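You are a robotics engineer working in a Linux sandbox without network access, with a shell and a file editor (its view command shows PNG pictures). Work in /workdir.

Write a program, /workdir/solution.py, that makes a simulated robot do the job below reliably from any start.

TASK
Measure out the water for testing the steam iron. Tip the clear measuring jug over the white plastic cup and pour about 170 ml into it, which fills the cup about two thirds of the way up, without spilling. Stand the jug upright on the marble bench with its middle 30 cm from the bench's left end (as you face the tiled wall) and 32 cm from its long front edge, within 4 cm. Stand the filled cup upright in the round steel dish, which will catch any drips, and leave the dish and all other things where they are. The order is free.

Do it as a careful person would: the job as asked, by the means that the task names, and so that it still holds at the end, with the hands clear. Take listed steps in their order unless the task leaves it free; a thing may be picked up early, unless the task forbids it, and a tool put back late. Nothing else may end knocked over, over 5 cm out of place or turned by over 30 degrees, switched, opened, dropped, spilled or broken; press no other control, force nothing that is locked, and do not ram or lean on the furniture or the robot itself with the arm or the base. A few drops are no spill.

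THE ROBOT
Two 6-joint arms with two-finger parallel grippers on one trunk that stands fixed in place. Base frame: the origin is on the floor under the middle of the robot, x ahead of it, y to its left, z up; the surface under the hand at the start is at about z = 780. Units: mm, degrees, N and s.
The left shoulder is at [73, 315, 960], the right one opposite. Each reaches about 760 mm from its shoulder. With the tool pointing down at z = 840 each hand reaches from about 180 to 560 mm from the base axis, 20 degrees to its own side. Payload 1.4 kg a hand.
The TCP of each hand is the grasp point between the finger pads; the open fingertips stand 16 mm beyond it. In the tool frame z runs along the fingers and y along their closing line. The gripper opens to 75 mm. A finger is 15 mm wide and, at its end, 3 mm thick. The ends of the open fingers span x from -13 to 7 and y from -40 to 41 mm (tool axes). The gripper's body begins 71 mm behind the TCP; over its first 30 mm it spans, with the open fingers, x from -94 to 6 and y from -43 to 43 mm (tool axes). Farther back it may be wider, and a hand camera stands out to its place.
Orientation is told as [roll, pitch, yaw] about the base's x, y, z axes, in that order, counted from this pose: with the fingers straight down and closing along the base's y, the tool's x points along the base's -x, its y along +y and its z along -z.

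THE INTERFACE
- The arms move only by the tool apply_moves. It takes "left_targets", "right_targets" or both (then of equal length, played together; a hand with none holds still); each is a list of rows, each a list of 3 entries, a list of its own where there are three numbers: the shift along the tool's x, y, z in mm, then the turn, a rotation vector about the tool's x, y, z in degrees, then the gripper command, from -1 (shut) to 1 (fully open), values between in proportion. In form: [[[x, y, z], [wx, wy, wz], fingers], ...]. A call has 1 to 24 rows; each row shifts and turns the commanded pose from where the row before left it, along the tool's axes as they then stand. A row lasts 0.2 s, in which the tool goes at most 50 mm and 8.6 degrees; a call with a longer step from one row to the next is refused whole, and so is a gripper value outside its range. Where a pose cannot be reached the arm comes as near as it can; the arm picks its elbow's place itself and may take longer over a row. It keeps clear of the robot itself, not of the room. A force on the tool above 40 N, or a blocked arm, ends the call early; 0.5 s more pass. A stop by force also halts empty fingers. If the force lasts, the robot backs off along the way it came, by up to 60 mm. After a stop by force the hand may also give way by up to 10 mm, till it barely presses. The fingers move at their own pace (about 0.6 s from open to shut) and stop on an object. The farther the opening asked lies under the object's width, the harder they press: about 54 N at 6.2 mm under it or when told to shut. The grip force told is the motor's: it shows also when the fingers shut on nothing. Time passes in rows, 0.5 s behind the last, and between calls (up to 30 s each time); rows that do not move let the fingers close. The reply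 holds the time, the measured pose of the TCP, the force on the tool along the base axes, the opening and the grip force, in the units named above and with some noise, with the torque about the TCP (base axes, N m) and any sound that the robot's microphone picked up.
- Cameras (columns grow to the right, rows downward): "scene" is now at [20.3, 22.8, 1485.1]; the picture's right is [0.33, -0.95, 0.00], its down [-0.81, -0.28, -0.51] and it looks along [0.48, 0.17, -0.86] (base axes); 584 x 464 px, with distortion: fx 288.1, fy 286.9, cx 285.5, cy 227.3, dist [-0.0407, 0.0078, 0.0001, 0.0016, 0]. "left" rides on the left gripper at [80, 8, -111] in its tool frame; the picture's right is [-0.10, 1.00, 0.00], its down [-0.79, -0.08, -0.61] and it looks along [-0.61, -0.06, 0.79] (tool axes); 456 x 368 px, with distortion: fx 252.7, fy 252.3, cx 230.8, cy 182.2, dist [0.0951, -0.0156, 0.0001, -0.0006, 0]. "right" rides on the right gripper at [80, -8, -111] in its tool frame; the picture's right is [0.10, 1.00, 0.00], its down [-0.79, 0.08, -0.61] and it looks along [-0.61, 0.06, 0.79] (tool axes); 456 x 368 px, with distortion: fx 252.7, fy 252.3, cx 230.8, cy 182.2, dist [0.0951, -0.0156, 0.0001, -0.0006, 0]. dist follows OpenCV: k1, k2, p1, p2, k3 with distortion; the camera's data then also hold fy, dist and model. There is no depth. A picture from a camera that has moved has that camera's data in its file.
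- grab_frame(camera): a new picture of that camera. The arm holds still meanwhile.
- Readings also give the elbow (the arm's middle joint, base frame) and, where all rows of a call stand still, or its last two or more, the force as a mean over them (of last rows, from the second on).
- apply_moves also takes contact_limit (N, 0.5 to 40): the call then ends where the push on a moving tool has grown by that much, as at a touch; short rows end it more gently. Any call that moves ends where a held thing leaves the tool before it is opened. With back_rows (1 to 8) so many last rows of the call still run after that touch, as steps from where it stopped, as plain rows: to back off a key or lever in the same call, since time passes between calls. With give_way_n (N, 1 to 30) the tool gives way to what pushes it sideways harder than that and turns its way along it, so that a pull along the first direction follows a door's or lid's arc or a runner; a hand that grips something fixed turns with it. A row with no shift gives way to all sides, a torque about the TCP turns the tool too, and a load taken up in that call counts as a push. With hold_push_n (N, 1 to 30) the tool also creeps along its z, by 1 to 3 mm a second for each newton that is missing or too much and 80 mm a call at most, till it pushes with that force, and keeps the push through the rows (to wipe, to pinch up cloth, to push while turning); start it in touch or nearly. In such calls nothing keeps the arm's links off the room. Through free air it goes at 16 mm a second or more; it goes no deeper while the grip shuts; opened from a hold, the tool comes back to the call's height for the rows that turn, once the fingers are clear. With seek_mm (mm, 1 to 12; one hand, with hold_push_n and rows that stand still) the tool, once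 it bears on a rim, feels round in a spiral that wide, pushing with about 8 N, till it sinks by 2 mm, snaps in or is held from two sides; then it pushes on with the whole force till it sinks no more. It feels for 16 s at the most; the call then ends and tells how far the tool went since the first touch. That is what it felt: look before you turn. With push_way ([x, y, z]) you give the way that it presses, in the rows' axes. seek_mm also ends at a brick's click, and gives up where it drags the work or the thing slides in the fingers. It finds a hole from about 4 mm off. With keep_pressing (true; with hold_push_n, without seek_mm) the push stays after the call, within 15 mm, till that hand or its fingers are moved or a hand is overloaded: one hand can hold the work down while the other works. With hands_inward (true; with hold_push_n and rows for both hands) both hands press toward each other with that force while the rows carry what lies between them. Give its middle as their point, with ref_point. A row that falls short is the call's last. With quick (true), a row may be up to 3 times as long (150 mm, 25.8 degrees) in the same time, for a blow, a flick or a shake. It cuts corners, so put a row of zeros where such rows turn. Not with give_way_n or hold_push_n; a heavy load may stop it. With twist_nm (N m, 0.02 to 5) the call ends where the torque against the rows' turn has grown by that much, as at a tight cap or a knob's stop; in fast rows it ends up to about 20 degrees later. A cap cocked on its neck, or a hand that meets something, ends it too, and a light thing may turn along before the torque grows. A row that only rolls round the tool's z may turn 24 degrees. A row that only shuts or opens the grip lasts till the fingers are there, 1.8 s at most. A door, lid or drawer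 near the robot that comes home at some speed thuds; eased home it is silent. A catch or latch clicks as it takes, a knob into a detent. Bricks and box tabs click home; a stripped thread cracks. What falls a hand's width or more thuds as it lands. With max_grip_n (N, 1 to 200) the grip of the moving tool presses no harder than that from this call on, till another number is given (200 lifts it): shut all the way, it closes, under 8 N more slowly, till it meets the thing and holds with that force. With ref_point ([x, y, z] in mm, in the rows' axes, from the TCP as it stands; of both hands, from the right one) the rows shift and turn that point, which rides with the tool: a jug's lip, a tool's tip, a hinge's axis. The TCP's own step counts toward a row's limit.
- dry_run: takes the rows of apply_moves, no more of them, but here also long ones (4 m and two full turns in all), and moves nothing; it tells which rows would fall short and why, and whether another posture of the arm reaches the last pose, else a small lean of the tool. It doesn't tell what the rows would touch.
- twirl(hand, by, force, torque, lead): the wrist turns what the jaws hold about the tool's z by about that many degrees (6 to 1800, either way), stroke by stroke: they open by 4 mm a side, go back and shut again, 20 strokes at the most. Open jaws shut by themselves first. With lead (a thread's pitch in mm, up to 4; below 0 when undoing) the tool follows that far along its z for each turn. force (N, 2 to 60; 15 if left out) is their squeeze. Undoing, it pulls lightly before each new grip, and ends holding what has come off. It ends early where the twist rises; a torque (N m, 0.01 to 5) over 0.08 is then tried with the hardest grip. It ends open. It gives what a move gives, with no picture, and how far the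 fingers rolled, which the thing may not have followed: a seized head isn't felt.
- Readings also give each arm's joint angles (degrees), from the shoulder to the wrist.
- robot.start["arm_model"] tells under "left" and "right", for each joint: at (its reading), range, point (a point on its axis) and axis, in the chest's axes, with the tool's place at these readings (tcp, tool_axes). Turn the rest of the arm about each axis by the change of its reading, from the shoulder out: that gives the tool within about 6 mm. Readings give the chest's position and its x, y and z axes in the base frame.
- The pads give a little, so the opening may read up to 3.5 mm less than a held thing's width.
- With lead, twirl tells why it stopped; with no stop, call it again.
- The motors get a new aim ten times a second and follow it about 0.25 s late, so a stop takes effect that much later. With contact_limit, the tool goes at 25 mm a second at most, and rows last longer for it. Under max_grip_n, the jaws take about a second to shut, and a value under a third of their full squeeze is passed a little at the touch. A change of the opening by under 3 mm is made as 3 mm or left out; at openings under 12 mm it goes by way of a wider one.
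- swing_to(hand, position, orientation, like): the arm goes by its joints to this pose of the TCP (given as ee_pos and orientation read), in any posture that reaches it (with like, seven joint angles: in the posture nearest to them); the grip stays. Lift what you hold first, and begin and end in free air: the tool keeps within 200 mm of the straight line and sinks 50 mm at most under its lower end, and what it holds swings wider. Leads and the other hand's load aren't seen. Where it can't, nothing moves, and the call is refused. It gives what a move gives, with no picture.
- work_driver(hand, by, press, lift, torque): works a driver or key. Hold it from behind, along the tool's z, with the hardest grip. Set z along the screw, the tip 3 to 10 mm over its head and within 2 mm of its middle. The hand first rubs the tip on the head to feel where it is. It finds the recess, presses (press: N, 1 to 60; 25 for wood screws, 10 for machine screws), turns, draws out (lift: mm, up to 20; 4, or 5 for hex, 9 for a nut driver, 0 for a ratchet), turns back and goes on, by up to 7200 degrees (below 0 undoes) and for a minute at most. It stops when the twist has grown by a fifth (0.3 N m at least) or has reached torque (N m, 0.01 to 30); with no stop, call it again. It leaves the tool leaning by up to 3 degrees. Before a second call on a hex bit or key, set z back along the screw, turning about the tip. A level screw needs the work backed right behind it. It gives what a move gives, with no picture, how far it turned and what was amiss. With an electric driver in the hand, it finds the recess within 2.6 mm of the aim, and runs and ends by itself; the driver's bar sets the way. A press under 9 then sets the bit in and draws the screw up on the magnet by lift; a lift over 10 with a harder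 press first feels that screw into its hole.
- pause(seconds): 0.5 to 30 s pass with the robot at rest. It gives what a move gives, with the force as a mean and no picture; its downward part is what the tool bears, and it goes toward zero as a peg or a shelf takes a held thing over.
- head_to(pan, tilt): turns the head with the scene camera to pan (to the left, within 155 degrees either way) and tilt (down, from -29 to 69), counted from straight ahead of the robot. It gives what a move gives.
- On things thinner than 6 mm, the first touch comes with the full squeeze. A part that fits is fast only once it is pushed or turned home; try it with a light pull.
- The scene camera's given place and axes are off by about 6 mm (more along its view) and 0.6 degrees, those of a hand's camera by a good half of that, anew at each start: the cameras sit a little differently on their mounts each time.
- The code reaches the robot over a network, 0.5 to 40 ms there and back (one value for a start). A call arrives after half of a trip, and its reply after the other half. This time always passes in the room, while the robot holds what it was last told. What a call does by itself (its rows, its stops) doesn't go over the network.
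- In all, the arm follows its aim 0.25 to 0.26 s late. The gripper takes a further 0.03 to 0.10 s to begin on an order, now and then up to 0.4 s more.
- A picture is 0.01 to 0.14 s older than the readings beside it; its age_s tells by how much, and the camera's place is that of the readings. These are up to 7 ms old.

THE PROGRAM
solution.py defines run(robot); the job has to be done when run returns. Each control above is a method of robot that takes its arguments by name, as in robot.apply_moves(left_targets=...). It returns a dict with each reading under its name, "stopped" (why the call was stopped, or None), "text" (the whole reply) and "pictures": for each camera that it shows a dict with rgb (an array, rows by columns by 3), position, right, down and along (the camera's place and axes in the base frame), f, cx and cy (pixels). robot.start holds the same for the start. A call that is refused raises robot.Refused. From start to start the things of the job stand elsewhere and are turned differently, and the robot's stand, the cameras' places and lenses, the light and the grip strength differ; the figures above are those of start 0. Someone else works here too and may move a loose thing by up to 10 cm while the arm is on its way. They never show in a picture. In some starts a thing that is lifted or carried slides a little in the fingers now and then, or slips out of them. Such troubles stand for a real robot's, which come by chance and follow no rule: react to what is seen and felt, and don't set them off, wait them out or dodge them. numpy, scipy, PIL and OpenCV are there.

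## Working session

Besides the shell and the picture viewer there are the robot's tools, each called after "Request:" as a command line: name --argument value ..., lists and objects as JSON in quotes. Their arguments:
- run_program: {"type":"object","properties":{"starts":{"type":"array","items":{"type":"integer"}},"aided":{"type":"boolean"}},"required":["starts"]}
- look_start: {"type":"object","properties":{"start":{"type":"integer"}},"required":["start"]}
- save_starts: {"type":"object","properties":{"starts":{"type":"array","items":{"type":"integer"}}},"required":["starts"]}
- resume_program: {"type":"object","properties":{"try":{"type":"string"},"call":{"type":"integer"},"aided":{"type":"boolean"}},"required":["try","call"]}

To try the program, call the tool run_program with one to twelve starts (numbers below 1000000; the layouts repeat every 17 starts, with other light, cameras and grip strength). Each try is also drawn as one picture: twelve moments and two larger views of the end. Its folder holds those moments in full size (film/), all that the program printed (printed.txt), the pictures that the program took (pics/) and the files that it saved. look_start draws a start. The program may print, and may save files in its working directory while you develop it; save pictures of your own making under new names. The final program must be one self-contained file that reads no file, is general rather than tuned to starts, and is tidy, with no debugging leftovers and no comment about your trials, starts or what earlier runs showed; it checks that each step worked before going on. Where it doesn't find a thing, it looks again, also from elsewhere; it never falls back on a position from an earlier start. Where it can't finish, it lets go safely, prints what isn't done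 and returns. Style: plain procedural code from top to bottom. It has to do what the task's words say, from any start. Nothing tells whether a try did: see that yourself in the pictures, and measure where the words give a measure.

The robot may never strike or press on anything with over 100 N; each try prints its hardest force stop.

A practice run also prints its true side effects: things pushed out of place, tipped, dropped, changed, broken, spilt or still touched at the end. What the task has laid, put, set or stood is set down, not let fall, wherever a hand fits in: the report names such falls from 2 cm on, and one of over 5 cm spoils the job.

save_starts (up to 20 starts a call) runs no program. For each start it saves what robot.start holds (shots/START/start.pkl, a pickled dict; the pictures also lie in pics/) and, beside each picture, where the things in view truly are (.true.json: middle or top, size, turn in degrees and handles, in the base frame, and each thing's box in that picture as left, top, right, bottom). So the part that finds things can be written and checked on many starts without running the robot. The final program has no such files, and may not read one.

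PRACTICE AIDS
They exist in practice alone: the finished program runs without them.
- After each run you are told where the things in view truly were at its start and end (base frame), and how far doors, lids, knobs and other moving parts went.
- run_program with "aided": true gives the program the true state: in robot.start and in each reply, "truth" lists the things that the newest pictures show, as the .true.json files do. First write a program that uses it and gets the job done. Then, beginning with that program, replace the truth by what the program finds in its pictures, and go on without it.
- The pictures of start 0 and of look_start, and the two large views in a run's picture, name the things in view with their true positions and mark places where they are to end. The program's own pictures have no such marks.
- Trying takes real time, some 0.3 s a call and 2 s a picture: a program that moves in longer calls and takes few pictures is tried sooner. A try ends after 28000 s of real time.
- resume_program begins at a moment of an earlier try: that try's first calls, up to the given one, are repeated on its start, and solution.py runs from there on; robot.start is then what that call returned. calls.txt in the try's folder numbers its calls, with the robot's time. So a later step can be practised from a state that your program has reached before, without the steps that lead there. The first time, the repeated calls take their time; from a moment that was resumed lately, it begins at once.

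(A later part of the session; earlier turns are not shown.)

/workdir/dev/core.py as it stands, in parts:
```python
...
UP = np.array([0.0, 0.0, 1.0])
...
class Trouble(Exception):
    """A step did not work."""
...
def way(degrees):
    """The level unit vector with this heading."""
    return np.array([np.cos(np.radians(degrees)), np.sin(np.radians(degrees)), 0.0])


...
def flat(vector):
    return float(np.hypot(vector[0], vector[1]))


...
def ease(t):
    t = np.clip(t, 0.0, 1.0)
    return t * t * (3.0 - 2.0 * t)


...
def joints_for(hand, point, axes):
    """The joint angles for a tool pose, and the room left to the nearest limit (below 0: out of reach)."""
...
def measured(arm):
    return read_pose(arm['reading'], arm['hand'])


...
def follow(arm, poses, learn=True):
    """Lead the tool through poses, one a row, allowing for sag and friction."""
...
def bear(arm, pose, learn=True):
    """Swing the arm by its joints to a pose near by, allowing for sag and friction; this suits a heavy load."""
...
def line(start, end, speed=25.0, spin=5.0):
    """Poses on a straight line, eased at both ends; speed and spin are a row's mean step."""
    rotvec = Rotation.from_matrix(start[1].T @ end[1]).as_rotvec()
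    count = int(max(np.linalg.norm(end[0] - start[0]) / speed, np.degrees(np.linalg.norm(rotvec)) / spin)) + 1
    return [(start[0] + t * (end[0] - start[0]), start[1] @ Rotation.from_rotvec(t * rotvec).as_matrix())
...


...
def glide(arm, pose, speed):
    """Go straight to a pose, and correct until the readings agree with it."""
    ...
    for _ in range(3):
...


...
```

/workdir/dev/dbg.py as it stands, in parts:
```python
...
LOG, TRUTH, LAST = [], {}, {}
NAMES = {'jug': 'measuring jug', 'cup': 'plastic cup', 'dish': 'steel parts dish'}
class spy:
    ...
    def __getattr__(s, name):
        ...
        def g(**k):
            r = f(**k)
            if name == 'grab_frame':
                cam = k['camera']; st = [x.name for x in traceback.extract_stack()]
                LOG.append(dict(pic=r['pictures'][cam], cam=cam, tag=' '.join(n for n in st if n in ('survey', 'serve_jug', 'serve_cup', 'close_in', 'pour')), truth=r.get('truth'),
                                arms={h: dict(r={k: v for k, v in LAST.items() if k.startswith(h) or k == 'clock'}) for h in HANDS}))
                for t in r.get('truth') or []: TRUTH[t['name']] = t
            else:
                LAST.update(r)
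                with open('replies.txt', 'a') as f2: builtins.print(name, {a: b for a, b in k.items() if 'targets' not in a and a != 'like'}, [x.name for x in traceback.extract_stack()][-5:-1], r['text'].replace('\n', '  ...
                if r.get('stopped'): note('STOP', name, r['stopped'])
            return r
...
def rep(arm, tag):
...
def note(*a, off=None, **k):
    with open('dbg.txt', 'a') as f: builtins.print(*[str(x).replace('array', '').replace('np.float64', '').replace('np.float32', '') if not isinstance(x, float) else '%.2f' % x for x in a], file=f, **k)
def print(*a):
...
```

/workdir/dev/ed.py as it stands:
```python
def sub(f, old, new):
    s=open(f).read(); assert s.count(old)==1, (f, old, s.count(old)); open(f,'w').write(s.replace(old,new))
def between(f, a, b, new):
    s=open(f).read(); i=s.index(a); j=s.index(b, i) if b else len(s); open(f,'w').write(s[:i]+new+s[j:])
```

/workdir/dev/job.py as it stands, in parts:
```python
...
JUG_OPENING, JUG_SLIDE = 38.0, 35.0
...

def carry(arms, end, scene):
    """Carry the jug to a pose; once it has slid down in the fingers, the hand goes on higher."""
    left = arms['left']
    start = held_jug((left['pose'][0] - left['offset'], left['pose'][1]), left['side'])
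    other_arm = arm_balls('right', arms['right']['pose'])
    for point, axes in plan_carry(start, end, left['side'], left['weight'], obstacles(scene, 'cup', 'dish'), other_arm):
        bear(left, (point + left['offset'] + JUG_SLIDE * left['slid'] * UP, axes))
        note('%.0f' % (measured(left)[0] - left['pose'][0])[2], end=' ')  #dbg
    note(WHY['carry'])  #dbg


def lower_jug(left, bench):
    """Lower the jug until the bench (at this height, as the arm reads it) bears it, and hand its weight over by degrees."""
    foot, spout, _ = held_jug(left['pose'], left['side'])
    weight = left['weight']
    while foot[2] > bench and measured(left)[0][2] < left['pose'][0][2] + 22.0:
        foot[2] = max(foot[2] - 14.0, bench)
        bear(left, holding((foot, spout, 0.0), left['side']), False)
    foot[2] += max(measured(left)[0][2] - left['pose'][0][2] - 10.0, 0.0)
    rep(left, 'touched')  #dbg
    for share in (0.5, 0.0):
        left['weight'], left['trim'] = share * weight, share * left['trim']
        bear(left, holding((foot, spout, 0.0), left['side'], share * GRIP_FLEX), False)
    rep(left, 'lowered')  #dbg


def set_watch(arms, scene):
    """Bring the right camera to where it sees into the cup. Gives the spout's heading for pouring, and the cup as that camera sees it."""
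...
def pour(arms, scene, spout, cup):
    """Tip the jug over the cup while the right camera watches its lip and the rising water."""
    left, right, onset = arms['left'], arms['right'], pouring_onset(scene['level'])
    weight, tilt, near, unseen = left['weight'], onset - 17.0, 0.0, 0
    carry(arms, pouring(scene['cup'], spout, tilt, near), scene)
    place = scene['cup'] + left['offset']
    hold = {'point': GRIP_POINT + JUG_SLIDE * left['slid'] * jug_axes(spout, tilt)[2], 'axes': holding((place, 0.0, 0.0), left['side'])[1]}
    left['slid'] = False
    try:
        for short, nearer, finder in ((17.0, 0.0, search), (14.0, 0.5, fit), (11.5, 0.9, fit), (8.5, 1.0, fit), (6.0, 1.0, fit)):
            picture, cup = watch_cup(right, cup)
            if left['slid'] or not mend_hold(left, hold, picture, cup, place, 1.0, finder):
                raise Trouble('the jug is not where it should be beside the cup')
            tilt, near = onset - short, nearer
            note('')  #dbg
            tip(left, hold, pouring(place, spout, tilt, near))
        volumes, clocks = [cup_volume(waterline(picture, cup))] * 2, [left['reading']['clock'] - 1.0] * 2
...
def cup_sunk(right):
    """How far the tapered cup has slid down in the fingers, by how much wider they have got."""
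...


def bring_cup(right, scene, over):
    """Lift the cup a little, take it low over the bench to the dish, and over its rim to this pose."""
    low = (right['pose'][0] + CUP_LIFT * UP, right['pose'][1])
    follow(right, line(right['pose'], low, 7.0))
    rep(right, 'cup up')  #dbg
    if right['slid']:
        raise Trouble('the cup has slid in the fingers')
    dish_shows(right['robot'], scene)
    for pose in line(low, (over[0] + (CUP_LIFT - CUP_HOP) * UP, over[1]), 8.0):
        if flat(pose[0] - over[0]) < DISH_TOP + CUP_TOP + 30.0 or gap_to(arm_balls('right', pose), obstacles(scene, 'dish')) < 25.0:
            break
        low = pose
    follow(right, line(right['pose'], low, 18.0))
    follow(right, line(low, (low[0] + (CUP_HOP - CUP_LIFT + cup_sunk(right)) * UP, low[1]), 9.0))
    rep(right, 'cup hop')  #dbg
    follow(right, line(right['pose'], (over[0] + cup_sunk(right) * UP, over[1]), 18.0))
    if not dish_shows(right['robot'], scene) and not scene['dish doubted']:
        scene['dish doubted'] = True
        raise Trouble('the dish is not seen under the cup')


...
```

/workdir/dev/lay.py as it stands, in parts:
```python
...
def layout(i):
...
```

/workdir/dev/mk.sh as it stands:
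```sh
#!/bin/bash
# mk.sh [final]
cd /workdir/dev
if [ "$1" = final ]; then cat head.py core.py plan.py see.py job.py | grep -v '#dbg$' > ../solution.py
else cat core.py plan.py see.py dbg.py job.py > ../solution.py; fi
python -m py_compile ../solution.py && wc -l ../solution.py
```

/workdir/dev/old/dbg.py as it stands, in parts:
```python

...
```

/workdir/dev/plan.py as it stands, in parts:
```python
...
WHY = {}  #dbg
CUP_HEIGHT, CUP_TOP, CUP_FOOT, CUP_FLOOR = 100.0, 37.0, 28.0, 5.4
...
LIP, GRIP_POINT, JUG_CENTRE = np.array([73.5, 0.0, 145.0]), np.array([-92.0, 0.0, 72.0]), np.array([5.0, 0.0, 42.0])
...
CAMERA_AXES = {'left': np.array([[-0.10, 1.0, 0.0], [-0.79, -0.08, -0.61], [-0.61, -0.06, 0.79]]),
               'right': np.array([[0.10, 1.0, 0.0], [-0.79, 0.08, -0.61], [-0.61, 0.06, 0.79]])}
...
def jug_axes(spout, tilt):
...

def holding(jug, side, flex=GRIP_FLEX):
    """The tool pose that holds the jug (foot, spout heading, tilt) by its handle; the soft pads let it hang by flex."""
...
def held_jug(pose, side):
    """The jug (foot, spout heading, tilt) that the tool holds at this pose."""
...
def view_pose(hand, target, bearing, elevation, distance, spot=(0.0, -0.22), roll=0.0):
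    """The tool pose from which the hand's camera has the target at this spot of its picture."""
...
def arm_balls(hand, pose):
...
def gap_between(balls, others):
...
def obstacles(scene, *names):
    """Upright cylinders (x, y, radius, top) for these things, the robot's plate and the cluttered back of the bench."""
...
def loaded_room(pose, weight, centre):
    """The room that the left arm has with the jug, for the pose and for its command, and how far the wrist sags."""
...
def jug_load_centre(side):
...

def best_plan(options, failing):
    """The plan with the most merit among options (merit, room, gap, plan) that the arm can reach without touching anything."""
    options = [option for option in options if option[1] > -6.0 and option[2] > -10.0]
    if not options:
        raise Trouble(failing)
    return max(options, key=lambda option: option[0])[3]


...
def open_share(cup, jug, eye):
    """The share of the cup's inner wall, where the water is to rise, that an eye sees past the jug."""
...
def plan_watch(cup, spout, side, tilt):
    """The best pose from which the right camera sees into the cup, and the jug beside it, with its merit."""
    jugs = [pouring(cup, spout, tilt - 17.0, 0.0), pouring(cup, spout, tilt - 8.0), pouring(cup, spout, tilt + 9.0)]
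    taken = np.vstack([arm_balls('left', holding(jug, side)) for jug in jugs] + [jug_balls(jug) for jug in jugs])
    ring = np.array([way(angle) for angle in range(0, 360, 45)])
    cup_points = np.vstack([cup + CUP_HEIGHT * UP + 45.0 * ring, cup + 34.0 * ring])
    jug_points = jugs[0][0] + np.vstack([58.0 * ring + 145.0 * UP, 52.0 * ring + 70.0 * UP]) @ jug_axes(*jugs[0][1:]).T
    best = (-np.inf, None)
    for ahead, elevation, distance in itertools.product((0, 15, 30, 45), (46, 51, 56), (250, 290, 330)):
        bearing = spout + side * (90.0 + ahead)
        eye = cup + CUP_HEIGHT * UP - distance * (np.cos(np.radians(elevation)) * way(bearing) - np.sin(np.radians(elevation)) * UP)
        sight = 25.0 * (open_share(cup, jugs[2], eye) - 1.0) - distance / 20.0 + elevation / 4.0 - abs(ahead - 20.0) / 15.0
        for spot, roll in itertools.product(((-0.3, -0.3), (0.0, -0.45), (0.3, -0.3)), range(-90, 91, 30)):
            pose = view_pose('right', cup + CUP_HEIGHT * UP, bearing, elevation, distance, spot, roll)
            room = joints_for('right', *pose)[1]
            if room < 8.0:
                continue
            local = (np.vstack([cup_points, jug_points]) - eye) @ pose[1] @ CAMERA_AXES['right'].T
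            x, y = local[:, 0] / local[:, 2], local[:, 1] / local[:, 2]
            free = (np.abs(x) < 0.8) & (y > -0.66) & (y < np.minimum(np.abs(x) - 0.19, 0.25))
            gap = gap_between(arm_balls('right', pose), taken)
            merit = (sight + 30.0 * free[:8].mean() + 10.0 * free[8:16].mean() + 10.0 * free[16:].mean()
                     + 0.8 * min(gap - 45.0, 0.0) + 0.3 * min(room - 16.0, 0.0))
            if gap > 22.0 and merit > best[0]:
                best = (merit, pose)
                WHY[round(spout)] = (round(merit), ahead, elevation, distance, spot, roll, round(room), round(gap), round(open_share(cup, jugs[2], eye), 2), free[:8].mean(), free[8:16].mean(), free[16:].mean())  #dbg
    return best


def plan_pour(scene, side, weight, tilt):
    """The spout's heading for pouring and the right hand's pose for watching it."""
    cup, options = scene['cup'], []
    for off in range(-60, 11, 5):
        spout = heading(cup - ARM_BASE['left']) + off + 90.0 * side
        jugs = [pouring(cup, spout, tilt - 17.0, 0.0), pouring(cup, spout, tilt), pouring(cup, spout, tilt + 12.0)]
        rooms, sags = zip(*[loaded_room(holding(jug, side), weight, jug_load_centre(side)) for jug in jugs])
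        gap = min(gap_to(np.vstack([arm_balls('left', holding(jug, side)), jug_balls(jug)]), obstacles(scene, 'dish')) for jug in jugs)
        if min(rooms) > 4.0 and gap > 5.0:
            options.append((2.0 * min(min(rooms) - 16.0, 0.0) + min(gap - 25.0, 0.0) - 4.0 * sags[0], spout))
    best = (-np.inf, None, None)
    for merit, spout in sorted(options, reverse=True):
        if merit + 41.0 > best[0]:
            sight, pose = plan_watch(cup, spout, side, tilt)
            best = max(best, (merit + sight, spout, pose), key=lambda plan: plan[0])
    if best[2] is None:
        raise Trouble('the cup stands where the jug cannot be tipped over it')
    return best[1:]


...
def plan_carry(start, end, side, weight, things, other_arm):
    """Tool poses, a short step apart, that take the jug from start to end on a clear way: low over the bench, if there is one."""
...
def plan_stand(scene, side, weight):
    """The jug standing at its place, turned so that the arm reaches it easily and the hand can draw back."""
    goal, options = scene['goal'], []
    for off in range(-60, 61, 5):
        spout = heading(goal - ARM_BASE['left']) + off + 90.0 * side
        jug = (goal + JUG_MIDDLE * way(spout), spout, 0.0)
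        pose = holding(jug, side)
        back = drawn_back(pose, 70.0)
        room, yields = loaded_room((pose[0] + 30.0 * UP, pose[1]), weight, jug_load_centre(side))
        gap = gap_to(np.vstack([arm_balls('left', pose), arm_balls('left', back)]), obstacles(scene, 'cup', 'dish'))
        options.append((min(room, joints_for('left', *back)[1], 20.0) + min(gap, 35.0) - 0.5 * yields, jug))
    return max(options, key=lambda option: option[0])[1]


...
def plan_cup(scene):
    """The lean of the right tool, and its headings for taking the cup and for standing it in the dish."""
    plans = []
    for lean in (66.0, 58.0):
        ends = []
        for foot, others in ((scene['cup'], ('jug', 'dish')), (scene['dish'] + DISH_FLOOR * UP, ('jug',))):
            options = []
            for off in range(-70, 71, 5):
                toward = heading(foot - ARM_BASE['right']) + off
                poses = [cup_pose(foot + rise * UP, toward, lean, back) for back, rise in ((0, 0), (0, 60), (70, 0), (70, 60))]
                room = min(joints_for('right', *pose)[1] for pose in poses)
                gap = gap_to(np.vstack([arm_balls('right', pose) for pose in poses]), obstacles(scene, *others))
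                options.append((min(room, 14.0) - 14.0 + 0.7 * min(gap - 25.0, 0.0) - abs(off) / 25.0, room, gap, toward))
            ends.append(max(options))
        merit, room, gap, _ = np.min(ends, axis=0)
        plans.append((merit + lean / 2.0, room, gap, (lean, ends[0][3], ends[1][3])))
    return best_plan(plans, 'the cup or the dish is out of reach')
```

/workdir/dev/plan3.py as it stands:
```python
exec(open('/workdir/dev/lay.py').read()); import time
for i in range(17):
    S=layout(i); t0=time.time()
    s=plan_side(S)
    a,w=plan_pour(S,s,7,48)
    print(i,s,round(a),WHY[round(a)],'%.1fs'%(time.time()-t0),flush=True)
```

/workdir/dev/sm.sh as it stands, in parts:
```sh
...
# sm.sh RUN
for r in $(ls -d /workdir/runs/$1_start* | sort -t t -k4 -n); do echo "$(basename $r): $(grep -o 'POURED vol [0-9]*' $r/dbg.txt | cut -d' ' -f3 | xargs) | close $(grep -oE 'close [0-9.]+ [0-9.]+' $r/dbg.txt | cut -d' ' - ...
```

```bash
cd /workdir/dev; python - <<'E'
from ed import *
between('plan.py', "    for ahead, elevation, distance in itertools.product((0, 15, 30, 45)", "def plan_pour", '''    for ahead, elevation, distance in itertools.product((15, 0, 30, -15, 45), (56, 51, 46), (290, 330, 250)):
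        bearing = spout + side * (90.0 + ahead)
        eye = cup + CUP_HEIGHT * UP - distance * (np.cos(np.radians(elevation)) * way(bearing) - np.sin(np.radians(elevation)) * UP)
        sight = 25.0 * (open_share(cup, jugs[2], eye) - 1.0) - distance / 20.0 + elevation / 4.0 - abs(ahead - 20.0) / 15.0
        for spot, roll in itertools.product(((0.3, -0.3), (0.15, -0.4), (0.0, -0.45), (-0.3, -0.3)), range(-75, 76, 15)):
            pose = view_pose('right', cup + CUP_HEIGHT * UP, bearing, elevation, distance, spot, roll)
            local = (np.vstack([cup_points, jug_points]) - eye) @ pose[1] @ CAMERA_AXES['right'].T
            x, y = local[:, 0] / local[:, 2], local[:, 1] / local[:, 2]
            free = (np.abs(x) < 0.8) & (y > -0.66) & (y < np.minimum(np.abs(x) - 0.19, 0.25))
            merit = sight + 30.0 * free[:8].mean() + 10.0 * free[8:16].mean() + 30.0 * min(free[16:].mean(), 0.75)
            room = joints_for('right', *pose)[1] if merit > best[0] else 0.0
            gap = gap_between(arm_balls('right', pose), taken) if room > 8.0 else 0.0
            merit += 0.8 * min(gap - 45.0, 0.0) + 0.3 * min(room - 16.0, 0.0)
            if gap > 22.0 and merit > best[0]:
                best = (merit, pose)
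                WHY[round(spout)] = (round(merit), ahead, elevation, distance, spot, roll, round(room), round(gap), round(open_share(cup, jugs[2], eye), 2), free[:8].mean(), free[8:16].mean(), free[16:].mean())  #dbg
    return best


''')
sub('plan.py', "if merit + 41.0 > best[0]:", "if merit + 54.0 > best[0]:")
sub('plan.py', '''turned so that the arm reaches it easily and the hand can draw back."""''', '''turned so that the hand can draw back from it, and take it again with ease."""''')
sub('plan.py', "        room, yields = loaded_room((pose[0] + 30.0 * UP, pose[1]), weight, jug_load_centre(side))", "        room = loaded_room((pose[0] + 30.0 * UP, pose[1]), weight, jug_load_centre(side))[0]")
sub('plan.py', "+ min(gap, 35.0) - 0.5 * yields, jug))", "+ min(gap, 35.0) - abs(off + 10.0 * side) / 10.0, jug))")
sub('plan.py', "option[1] > -6.0 and", "option[1] > least_room and")
sub('plan.py', "def best_plan(options, failing):", "def best_plan(options, failing, least_room=-6.0):")
sub('plan.py', "return best_plan(plans, 'the cup or the dish is out of reach')", "return best_plan(plans, 'the cup or the dish is out of reach', -20.0)")
E
python plan3.py | sed 's/np.float64//g'; cat plan4.py; python plan4.py
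```

```text
0 1 13 (56, 0, 51, 330, (0.15, -0.4), -30, 21, 79, (1.0), (1.0), (0.875), (0.75)) 5.6s
1 1 9 (56, 0, 51, 330, (0.15, -0.4), -30, 24, 79, (1.0), (1.0), (0.875), (0.75)) 4.9s
2 -1 -128 (59, 45, 46, 250, (0.3, -0.3), -45, 12, 46, (1.0), (1.0), (1.0), (1.0)) 0.8s
3 1 16 (53, -15, 46, 330, (0.15, -0.4), -45, 28, 65, (1.0), (1.0), (1.0), (0.6875)) 1.6s
4 1 18 (53, -15, 46, 330, (0.15, -0.4), -45, 22, 65, (1.0), (1.0), (1.0), (0.6875)) 3.9s
5 1 13 (54, 0, 51, 330, (0.15, -0.4), -30, 10, 79, (1.0), (1.0), (0.875), (0.75)) 3.5s
6 -1 -168 (62, 15, 56, 290, (0.3, -0.3), -30, 37, 50, (1.0), (1.0), (1.0), (1.0)) 0.6s
7 1 9 (56, 0, 51, 330, (0.15, -0.4), -30, 17, 79, (1.0), (1.0), (0.875), (0.75)) 4.1s
8 -1 -158 (62, 15, 56, 290, (0.3, -0.3), -30, 31, 50, (1.0), (1.0), (1.0), (1.0)) 0.5s
9 -1 -125 (56, 45, 46, 250, (0.3, -0.3), -30, 16, 41, (1.0), (1.0), (1.0), (0.75)) 0.7s
10 1 15 (56, 0, 51, 330, (0.15, -0.4), -30, 19, 79, (1.0), (1.0), (0.875), (0.75)) 6.4s
11 1 1 (57, 15, 56, 290, (0.15, -0.4), -15, 14, 46, (1.0), (1.0), (0.75), (0.6875)) 3.6s
12 -1 -171 (62, 15, 56, 290, (0.3, -0.3), -30, 25, 50, (1.0), (1.0), (1.0), (1.0)) 0.5s
13 -1 -159 (62, 15, 56, 290, (0.3, -0.3), -30, 16, 50, (1.0), (1.0), (1.0), (1.0)) 0.5s
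14 -1 -172 (62, 15, 56, 290, (0.3, -0.3), -30, 28, 50, (1.0), (1.0), (1.0), (1.0)) 0.5s
15 -1 -158 (62, 15, 56, 290, (0.3, -0.3), -30, 34, 50, (1.0), (1.0), (1.0), (1.0)) 0.5s
16 1 22 (45, -15, 46, 330, (0.3, -0.3), -45, 9, 71, (1.0), (1.0), (1.0), (0.5)) 8.5s
exec(open('/workdir/dev/lay.py').read()); import time, pickle, os
P=pickle.load(open('/tmp/pours.pkl','rb')) if os.path.exists('/tmp/pours.pkl') else {}
for i in range(17):
    S=layout(i); s=plan_side(S)
    if i not in P: P[i]=plan_pour(S,s,7,48)
    a,w=P[i]; t0=time.time()
    ready=pouring(S['cup'],a,31,0); rb=arm_balls('right',w); th=obstacles(S,'cup','dish')
    c1=plan_carry((S['jug']+42*UP,S['spout'],0),ready,s,7,th,rb); w1=WHY['carry']
    st=plan_stand(S,s,5.5)
    c2=plan_carry(ready,(st[0]+42*UP,st[1],0),s,5.5,th,rb); w2=WHY['carry']
    print(i,s,'jug',S['jug'][:2].astype(int),'cup',S['cup'][:2].astype(int),'ready',ready[0].astype(int),'edge %.0f'%((ready[0]-S['corner'])@way(S['depth'])),len(c1),w1,'|',len(c2),w2,'%.1fs'%(time.time()-t0),flush=True)
pickle.dump(P,open('/tmp/pours.pkl','wb'))
0 1 jug [523 387] cup [418  80] ready [240  37 874] edge -90 13 L80 b[12, -105, -20] gap31 room7 | 15 L145 b[0, -105, 0] gap35 room21 2.3s
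1 1 jug [577 218] cup [414  42] ready [233  13 874] edge -146 12 L80 b[12, -105, -20] gap30 room8 | 16 L145 b[12, -105, -20] gap36 room24 2.3s
2 -1 jug [473 184] cup [566 -99] ready [679  44 874] edge 232 11 L42 b[0, 0, 0] gap46 room23 | 9 L42 b[0, 0, 0] gap54 room25 0.1s
3 1 jug [473 346] cup [479  64] ready [303  14 874] edge 23 11 L42 b[0, -70, -20] gap43 room5 | 15 L80 b[-12, -105, 40] gap32 room13 1.1s
4 1 jug [537 308] cup [526  62] ready [347  21 874] edge 68 15 L42 b[-12, -105, 0] gap39 room11 | 12 L42 b[0, -105, 0] gap39 room10 0.8s
5 1 jug [533 302] cup [482  39] ready [304  -2 874] edge 24 15 L42 b[-12, -105, 20] gap38 room7 | 12 L42 b[12, -105, -20] gap30 room9 1.1s
6 -1 jug [464 244] cup [ 383 -127] ready [561 -88 874] edge 282 12 L42 b[0, 0, 0] gap55 room22 | 11 L42 b[0, 0, 0] gap53 room22 0.1s
7 1 jug [511 212] cup [469   2] ready [288 -26 874] edge 9 17 L42 b[-12, -105, 40] gap33 room12 | 15 L42 b[-12, -105, 40] gap31 room12 0.9s
8 -1 jug [528 240] cup [451 -69] ready [620  -1 874] edge 241 12 L42 b[0, 0, 0] gap51 room22 | 11 L42 b[0, 0, 0] gap53 room16 0.1s
9 -1 jug [579  67] cup [ 578 -133] ready [682  16 874] edge 215 11 L42 b[0, 0, 0] gap39 room20 | 9 L42 b[0, 0, 0] gap56 room20 0.1s
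10 1 jug [453 284] cup [415  98] ready [238  49 874] edge 9 13 L145 b[0, -35, 0] gap38 room20 | 12 L145 b[0, -70, 0] gap37 room20 2.8s
11 1 jug [433 164] cup [415 -47] ready [232 -49 874] edge -98 10 L42 b[0, -35, -20] gap29 room13 | 17 L42 b[-12, -105, 40] gap20 room14 1.3s
12 -1 jug [520 389] cup [427  83] ready [607 112 874] edge 277 18 L42 b[0, 0, 0] gap50 room20 | 13 L42 b[0, 0, 0] gap52 room17 0.1s
13 -1 jug [135 577] cup [277 202] ready [447 266 874] edge 225 17 L42 b[12, 0, 0] gap39 room13 | 16 L42 b[12, 0, 0] gap35 room16 0.1s
14 -1 jug [522 245] cup [430  71] ready [610  97 874] edge 281 10 L42 b[0, 0, 20] gap54 room12 | 13 L42 b[0, 0, 0] gap52 room13 0.1s
15 -1 jug [433 255] cup [473 -24] ready [642  44 874] edge 363 15 L42 b[0, 0, 0] gap34 room11 | 12 L42 b[0, 0, 0] gap51 room17 0.1s
16 1 jug [611 236] cup [582  80] ready [403  41 874] edge 73 10 L42 b[12, -70, -20] gap40 room15 | 11 L42 b[0, -105, 0] gap38 room20 0.7s
```

```bash
cd /workdir/dev; python - <<'E'
from ed import *
between('job.py', "def carry(arms, end, scene):", "def lower_jug", '''def carry(arms, end, scene):
    """Carry the jug to a pose. Once it has slid down in the fingers, it is not tipped any more, and the hand goes on higher."""
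    left = arms['left']
    start = held_jug((left['pose'][0] - left['offset'], left['pose'][1]), left['side'])
    other_arm = arm_balls('right', arms['right']['pose'])
    for point, axes in plan_carry(start, end, left['side'], left['weight'], obstacles(scene, 'cup', 'dish'), other_arm):
        bear(left, (point + left['offset'] + JUG_SLIDE * left['slid'] * UP, axes))
        note('%.0f' % (measured(left)[0] - left['pose'][0])[2], end=' ')  #dbg
        if left['slid'] and end[2]:
            raise Trouble('the jug has slid in the fingers')
    note(WHY['carry'])  #dbg


''')
sub('job.py', """    foot, spout, _ = held_jug(left['pose'], left['side'])
    weight = left['weight']
""", """    left['robot'].grab_frame(camera='left')  #dbg
    foot, spout, _ = held_jug(left['pose'], left['side'])
    weight = left['weight']
""")
sub('job.py', """    rep(left, 'lowered')  #dbg
""", """    rep(left, 'lowered')  #dbg
    left['robot'].grab_frame(camera='left')  #dbg
    note('TRUE', TRUTH.get(NAMES['jug']) and [TRUTH[NAMES['jug']][k] for k in ('centre', 'yaw', 'tilt')], 'slid', left['slid'])  #dbg
""")
sub('job.py', """    hold = {'point': GRIP_POINT + JUG_SLIDE * left['slid'] * jug_axes(spout, tilt)[2], 'axes': holding((place, 0.0, 0.0), left['side'])[1]}
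    left['slid'] = False
""", """    hold = {'point': GRIP_POINT, 'axes': holding((place, 0.0, 0.0), left['side'])[1]}
""")
sub('job.py', """    follow(right, line(right['pose'], (over[0] + cup_sunk(right) * UP, over[1]), 18.0))
""", """    glide(right, (over[0] + cup_sunk(right) * UP, over[1]), 18.0)
    if flat(measured(right)[0] - over[0]) > 22.0:
        raise Trouble('the dish is out of reach')
""")
sub('dbg.py', "'close_in', 'pour')", "'close_in', 'pour', 'lower_jug')")
E
sed -i 's/(WIDTH|  then|ANCHOR/(WIDTH|TRUE.*True|ANCHOR/' sm.sh; ./mk.sh
```

```text
1252 ../solution.py
```

Request:
run_program --starts '[32,36,38,25,39,40,41,42,43,44,45,46]' --aided true

```text
start 32: the program ran to its end; ended at 190 s after 148 calls; force stops 0; side effects: none; picture: runs/059_start32/film.png
truly, at the start (base frame, mm): measuring jug middle [428.0, 267.0, 852.0], turned 118.0 degrees; plastic cup middle [473.0, -24.0, 830.0], turned 48.0 degrees; marble bench top top [710.0, 160.0, 780.0], turned -90.0 degrees; screw dish top [430.0, -216.0, 794.0], turned -20.0 degrees; steel parts dish middle [430.0, -216.0, 801.0], turned -20.0 degrees; iron heel cover middle [842.0, -393.0, 813.0], turned -112.0 degrees
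truly, at the end (base frame, mm): measuring jug middle [601.0, 252.0, 852.0], turned 89.0 degrees; plastic cup middle [434.0, -221.0, 844.0], turned 61.0 degrees; marble bench top top [710.0, 160.0, 780.0], turned -90.0 degrees; screw dish top [430.0, -216.0, 794.0], turned -20.0 degrees
truly, parts that move: large fibre router front antenna turns from 4 (shut) to 95 (open) degrees: 4.4 at the start, 4.4 to 4.4 on the way, 4.4 at the end; bit case lid turns from 0 (shut) to 165 (open) degrees: -0 at the start, -0 to -0 on the way, -0 at the end

start 36: the program ran to its end; ended at 178 s after 133 calls; force stops 0; side effects: none; picture: runs/059_start36/film.png
truly, at the start (base frame, mm): measuring jug middle [471.0, 197.0, 852.0], turned 102.0 degrees; plastic cup middle [566.0, -99.0, 830.0], turned 93.0 degrees; marble bench top top [778.0, 226.0, 780.0], turned -45.0 degrees; screw dish top [762.0, -167.0, 794.0], turned -18.0 degrees; steel parts dish middle [762.0, -167.0, 801.0], turned -18.0 degrees
truly, at the end (base frame, mm): measuring jug middle [638.0, 222.0, 852.0], turned 90.0 degrees; plastic cup middle [766.0, -167.0, 844.0], turned 83.0 degrees; marble bench top top [778.0, 226.0, 780.0], turned -45.0 degrees; screw dish top [762.0, -167.0, 794.0], turned -18.0 degrees
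truly, parts that move: large fibre router front antenna turns from 4 (shut) to 95 (open) degrees: 4.4 at the start, 4.4 to 4.4 on the way, 4.4 at the end

start 38: the program ran to its end; ended at 185 s after 136 calls; force stops 0; side effects: none; picture: runs/059_start38/film.png
truly, at the start (base frame, mm): measuring jug middle [542.0, 297.0, 852.0], turned -71.0 degrees; plastic cup middle [526.0, 62.0, 830.0], turned -68.0 degrees; marble bench top top [710.0, 160.0, 780.0], turned -90.0 degrees; screw dish top [412.0, -232.0, 794.0], turned -121.0 degrees; steel parts dish middle [412.0, -232.0, 801.0], turned -121.0 degrees; iron heel cover middle [842.0, -393.0, 813.0], turned -112.0 degrees
truly, at the end (base frame, mm): measuring jug middle [600.0, 252.0, 852.0], turned -110.0 degrees; plastic cup middle [417.0, -236.0, 844.0], turned -61.0 degrees; marble bench top top [710.0, 160.0, 780.0], turned -90.0 degrees; screw dish top [412.0, -232.0, 794.0], turned -121.0 degrees
truly, parts that move: large fibre router front antenna turns from 4 (shut) to 95 (open) degrees: 4.4 at the start, 4.4 to 4.4 on the way, 4.4 at the end; bit case lid turns from 0 (shut) to 165 (open) degrees: -0 at the start, -0 to -0 on the way, -0 at the end

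start 25: the program ran to its end; ended at 179 s after 135 calls; force stops 0; side effects: none; picture: runs/059_start25/film.png
truly, at the start (base frame, mm): measuring jug middle [527.0, 253.0, 852.0], turned 99.0 degrees; plastic cup middle [451.0, -69.0, 830.0], turned -98.0 degrees; marble bench top top [810.0, 10.0, 780.0], turned -90.0 degrees; screw dish top [444.0, -238.0, 794.0], turned -10.0 degrees; steel parts dish middle [444.0, -238.0, 801.0], turned -10.0 degrees
truly, at the end (base frame, mm): measuring jug middle [696.0, 106.0, 852.0], turned 74.0 degrees; plastic cup middle [443.0, -239.0, 844.0], turned -95.0 degrees; marble bench top top [810.0, 10.0, 780.0], turned -90.0 degrees
truly, parts that move: large fibre router front antenna turns from 4 (shut) to 95 (open) degrees: 4.4 at the start, 4.4 to 4.4 on the way, 4.4 at the end

start 39: the program ran to its end; ended at 185 s after 136 calls; force stops 0; side effects: none; picture: runs/059_start39/film.png
truly, at the start (base frame, mm): measuring jug middle [535.0, 290.0, 852.0], turned -82.0 degrees; plastic cup middle [482.0, 39.0, 830.0], turned 11.0 degrees; marble bench top top [710.0, 110.0, 780.0], turned -90.0 degrees; screw dish top [393.0, -173.0, 794.0], turned -89.0 degrees; steel parts dish middle [393.0, -173.0, 801.0], turned -89.0 degrees
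truly, at the end (base frame, mm): measuring jug middle [608.0, 198.0, 852.0], turned -124.0 degrees; plastic cup middle [387.0, -175.0, 844.0], turned 32.0 degrees; marble bench top top [710.0, 110.0, 780.0], turned -90.0 degrees
truly, parts that move: large fibre router front antenna turns from 4 (shut) to 95 (open) degrees: 4.4 at the start, 4.4 to 4.4 on the way, 4.4 at the end

start 40: the program ran to its end; ended at 179 s after 136 calls; force stops 0; side effects: none; picture: runs/059_start40/film.png
truly, at the start (base frame, mm): measuring jug middle [473.0, 254.0, 852.0], turned 49.0 degrees; plastic cup middle [383.0, -127.0, 830.0], turned -160.0 degrees; marble bench top top [710.0, 10.0, 780.0], turned -90.0 degrees; screw dish top [412.0, -332.0, 794.0], turned -83.0 degrees; steel parts dish middle [412.0, -332.0, 801.0], turned -83.0 degrees
truly, at the end (base frame, mm): measuring jug middle [605.0, 103.0, 852.0], turned 73.0 degrees; plastic cup middle [412.0, -334.0, 844.0], turned 175.0 degrees; marble bench top top [710.0, 10.0, 780.0], turned -90.0 degrees; screw dish top [412.0, -332.0, 794.0], turned -83.0 degrees; steel parts dish middle [412.0, -332.0, 801.0], turned -83.0 degrees
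truly, parts that move: large fibre router front antenna turns from 4 (shut) to 95 (open) degrees: 4.4 at the start, 4.4 to 4.4 on the way, 4.4 at the end; bit case lid turns from 0 (shut) to 165 (open) degrees: -0 at the start, -0 to -0 on the way, -0 at the end

start 41: the program ran to its end; ended at 190 s after 144 calls; force stops 0; side effects: none; picture: runs/059_start41/film.png
truly, at the start (base frame, mm): measuring jug middle [514.0, 200.0, 852.0], turned -80.0 degrees; plastic cup middle [469.0, 2.0, 830.0], turned 72.0 degrees; marble bench top top [710.0, 110.0, 780.0], turned -90.0 degrees; screw dish top [442.0, -240.0, 794.0], turned 147.0 degrees; steel parts dish middle [442.0, -240.0, 801.0], turned 147.0 degrees
truly, at the end (base frame, mm): measuring jug middle [599.0, 192.0, 852.0], turned -108.0 degrees; plastic cup middle [451.0, -240.0, 844.0], turned 71.0 degrees; marble bench top top [710.0, 110.0, 780.0], turned -90.0 degrees; screw dish top [442.0, -240.0, 794.0], turned 147.0 degrees
truly, parts that move: large fibre router front antenna turns from 4 (shut) to 95 (open) degrees: 4.4 at the start, 4.4 to 4.4 on the way, 4.4 at the end; bit case lid turns from 0 (shut) to 165 (open) degrees: -0 at the start, -0 to -0 on the way, -0 at the end

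start 42: the program ran to its end; ended at 182 s after 140 calls; force stops 0; side effects: none; picture: runs/059_start42/film.png
truly, at the start (base frame, mm): measuring jug middle [527.0, 253.0, 852.0], turned 99.0 degrees; plastic cup middle [451.0, -69.0, 830.0], turned -98.0 degrees; marble bench top top [810.0, 10.0, 780.0], turned -90.0 degrees; screw dish top [444.0, -238.0, 794.0], turned -10.0 degrees; steel parts dish middle [444.0, -238.0, 801.0], turned -10.0 degrees
truly, at the end (base frame, mm): measuring jug middle [690.0, 109.0, 852.0], turned 66.0 degrees; plastic cup middle [441.0, -239.0, 844.0], turned -90.0 degrees; marble bench top top [810.0, 10.0, 780.0], turned -90.0 degrees
truly, parts that move: large fibre router front antenna turns from 4 (shut) to 95 (open) degrees: 4.4 at the start, 4.4 to 4.4 on the way, 4.4 at the end

start 43: the program ran to its end; ended at 177 s after 136 calls; force stops 0; side effects: none; picture: runs/059_start43/film.png
truly, at the start (base frame, mm): measuring jug middle [574.0, 79.0, 852.0], turned 118.0 degrees; plastic cup middle [578.0, -133.0, 830.0], turned -106.0 degrees; marble bench top top [778.0, 226.0, 780.0], turned -45.0 degrees; screw dish top [744.0, -231.0, 794.0], turned -96.0 degrees; steel parts dish middle [744.0, -231.0, 801.0], turned -96.0 degrees
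truly, at the end (base frame, mm): measuring jug middle [647.0, 211.0, 852.0], turned 90.0 degrees; plastic cup middle [746.0, -221.0, 844.0], turned -119.0 degrees; marble bench top top [778.0, 226.0, 780.0], turned -45.0 degrees; screw dish top [744.0, -231.0, 794.0], turned -96.0 degrees
truly, parts that move: large fibre router front antenna turns from 4 (shut) to 95 (open) degrees: 4.4 at the start, 4.4 to 4.4 on the way, 4.4 at the end

start 44: the program ran to its end; ended at 315 s after 209 calls; force stops 0; side effects: spilled 41 ml or g; something was spilt; picture: runs/059_start44/film.png
truly, at the start (base frame, mm): measuring jug middle [453.0, 272.0, 852.0], turned -94.0 degrees; plastic cup middle [415.0, 98.0, 830.0], turned 126.0 degrees; marble bench top top [660.0, 160.0, 780.0], turned -90.0 degrees; screw dish top [364.0, -211.0, 794.0], turned 2.0 degrees; steel parts dish middle [364.0, -211.0, 801.0], turned 2.0 degrees; iron heel cover middle [792.0, -393.0, 813.0], turned -112.0 degrees; iron soleplate middle [763.0, -485.0, 815.0], turned 147.0 degrees; bit case lid middle [829.0, -250.0, 819.0], turned to -0.0 degrees (shut 0.0, open 165.0); screwdriver bit case middle [826.0, -242.0, 810.0], turned -63.0 degrees
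truly, at the end (base frame, mm): measuring jug middle [551.0, 259.0, 852.0], turned -124.0 degrees; plastic cup middle [347.0, -207.0, 844.0], turned 132.0 degrees; marble bench top top [660.0, 160.0, 780.0], turned -90.0 degrees; steel parts dish middle [364.0, -212.0, 801.0], turned 2.0 degrees
truly, parts that move: bit case lid turns from 0 (shut) to 165 (open) degrees: -0 at the start, -0 to -0 on the way, -0 at the end; large fibre router front antenna turns from 4 (shut) to 95 (open) degrees: 4.4 at the start, 4.4 to 4.4 on the way, 4.4 at the end
A step did not work: the cup has slid in the fingers
A step did not work: the right hand was stopped: stopped in row 15 (right hand): the held thing left the tool; the commanded pose is now the measured one

start 45: the program ran to its end; ended at 185 s after 137 calls; force stops 0; side effects: none; picture: runs/059_start45/film.png
truly, at the start (base frame, mm): measuring jug middle [422.0, 161.0, 852.0], turned -162.0 degrees; plastic cup middle [415.0, -47.0, 830.0], turned 115.0 degrees; marble bench top top [760.0, 60.0, 780.0], turned -90.0 degrees; screw dish top [509.0, -297.0, 794.0], turned -166.0 degrees; steel parts dish middle [509.0, -297.0, 801.0], turned -166.0 degrees
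truly, at the end (base frame, mm): measuring jug middle [668.0, 139.0, 852.0], turned -113.0 degrees; plastic cup middle [513.0, -300.0, 844.0], turned 88.0 degrees; marble bench top top [760.0, 60.0, 780.0], turned -90.0 degrees; screw dish top [509.0, -297.0, 794.0], turned -166.0 degrees
truly, parts that move: large fibre router front antenna turns from 4 (shut) to 95 (open) degrees: 4.4 at the start, 4.4 to 4.4 on the way, 4.4 at the end; bit case lid turns from 0 (shut) to 165 (open) degrees: -0 at the start, -0 to -0 on the way, -0 at the end

start 46: the program ran to its end; ended at 185 s after 144 calls; force stops 0; side effects: none; picture: runs/059_start46/film.png
truly, at the start (base frame, mm): measuring jug middle [512.0, 399.0, 852.0], turned 133.0 degrees; plastic cup middle [427.0, 83.0, 830.0], turned 139.0 degrees; marble bench top top [760.0, 160.0, 780.0], turned -90.0 degrees; screw dish top [434.0, -165.0, 794.0], turned -87.0 degrees; steel parts dish middle [434.0, -165.0, 801.0], turned -87.0 degrees
truly, at the end (base frame, mm): measuring jug middle [666.0, 252.0, 852.0], turned 97.0 degrees; plastic cup middle [433.0, -168.0, 844.0], turned 138.0 degrees; marble bench top top [760.0, 160.0, 780.0], turned -90.0 degrees
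truly, parts that move: large fibre router front antenna turns from 4 (shut) to 95 (open) degrees: 4.4 at the start, 4.4 to 4.4 on the way, 4.4 at the end
```

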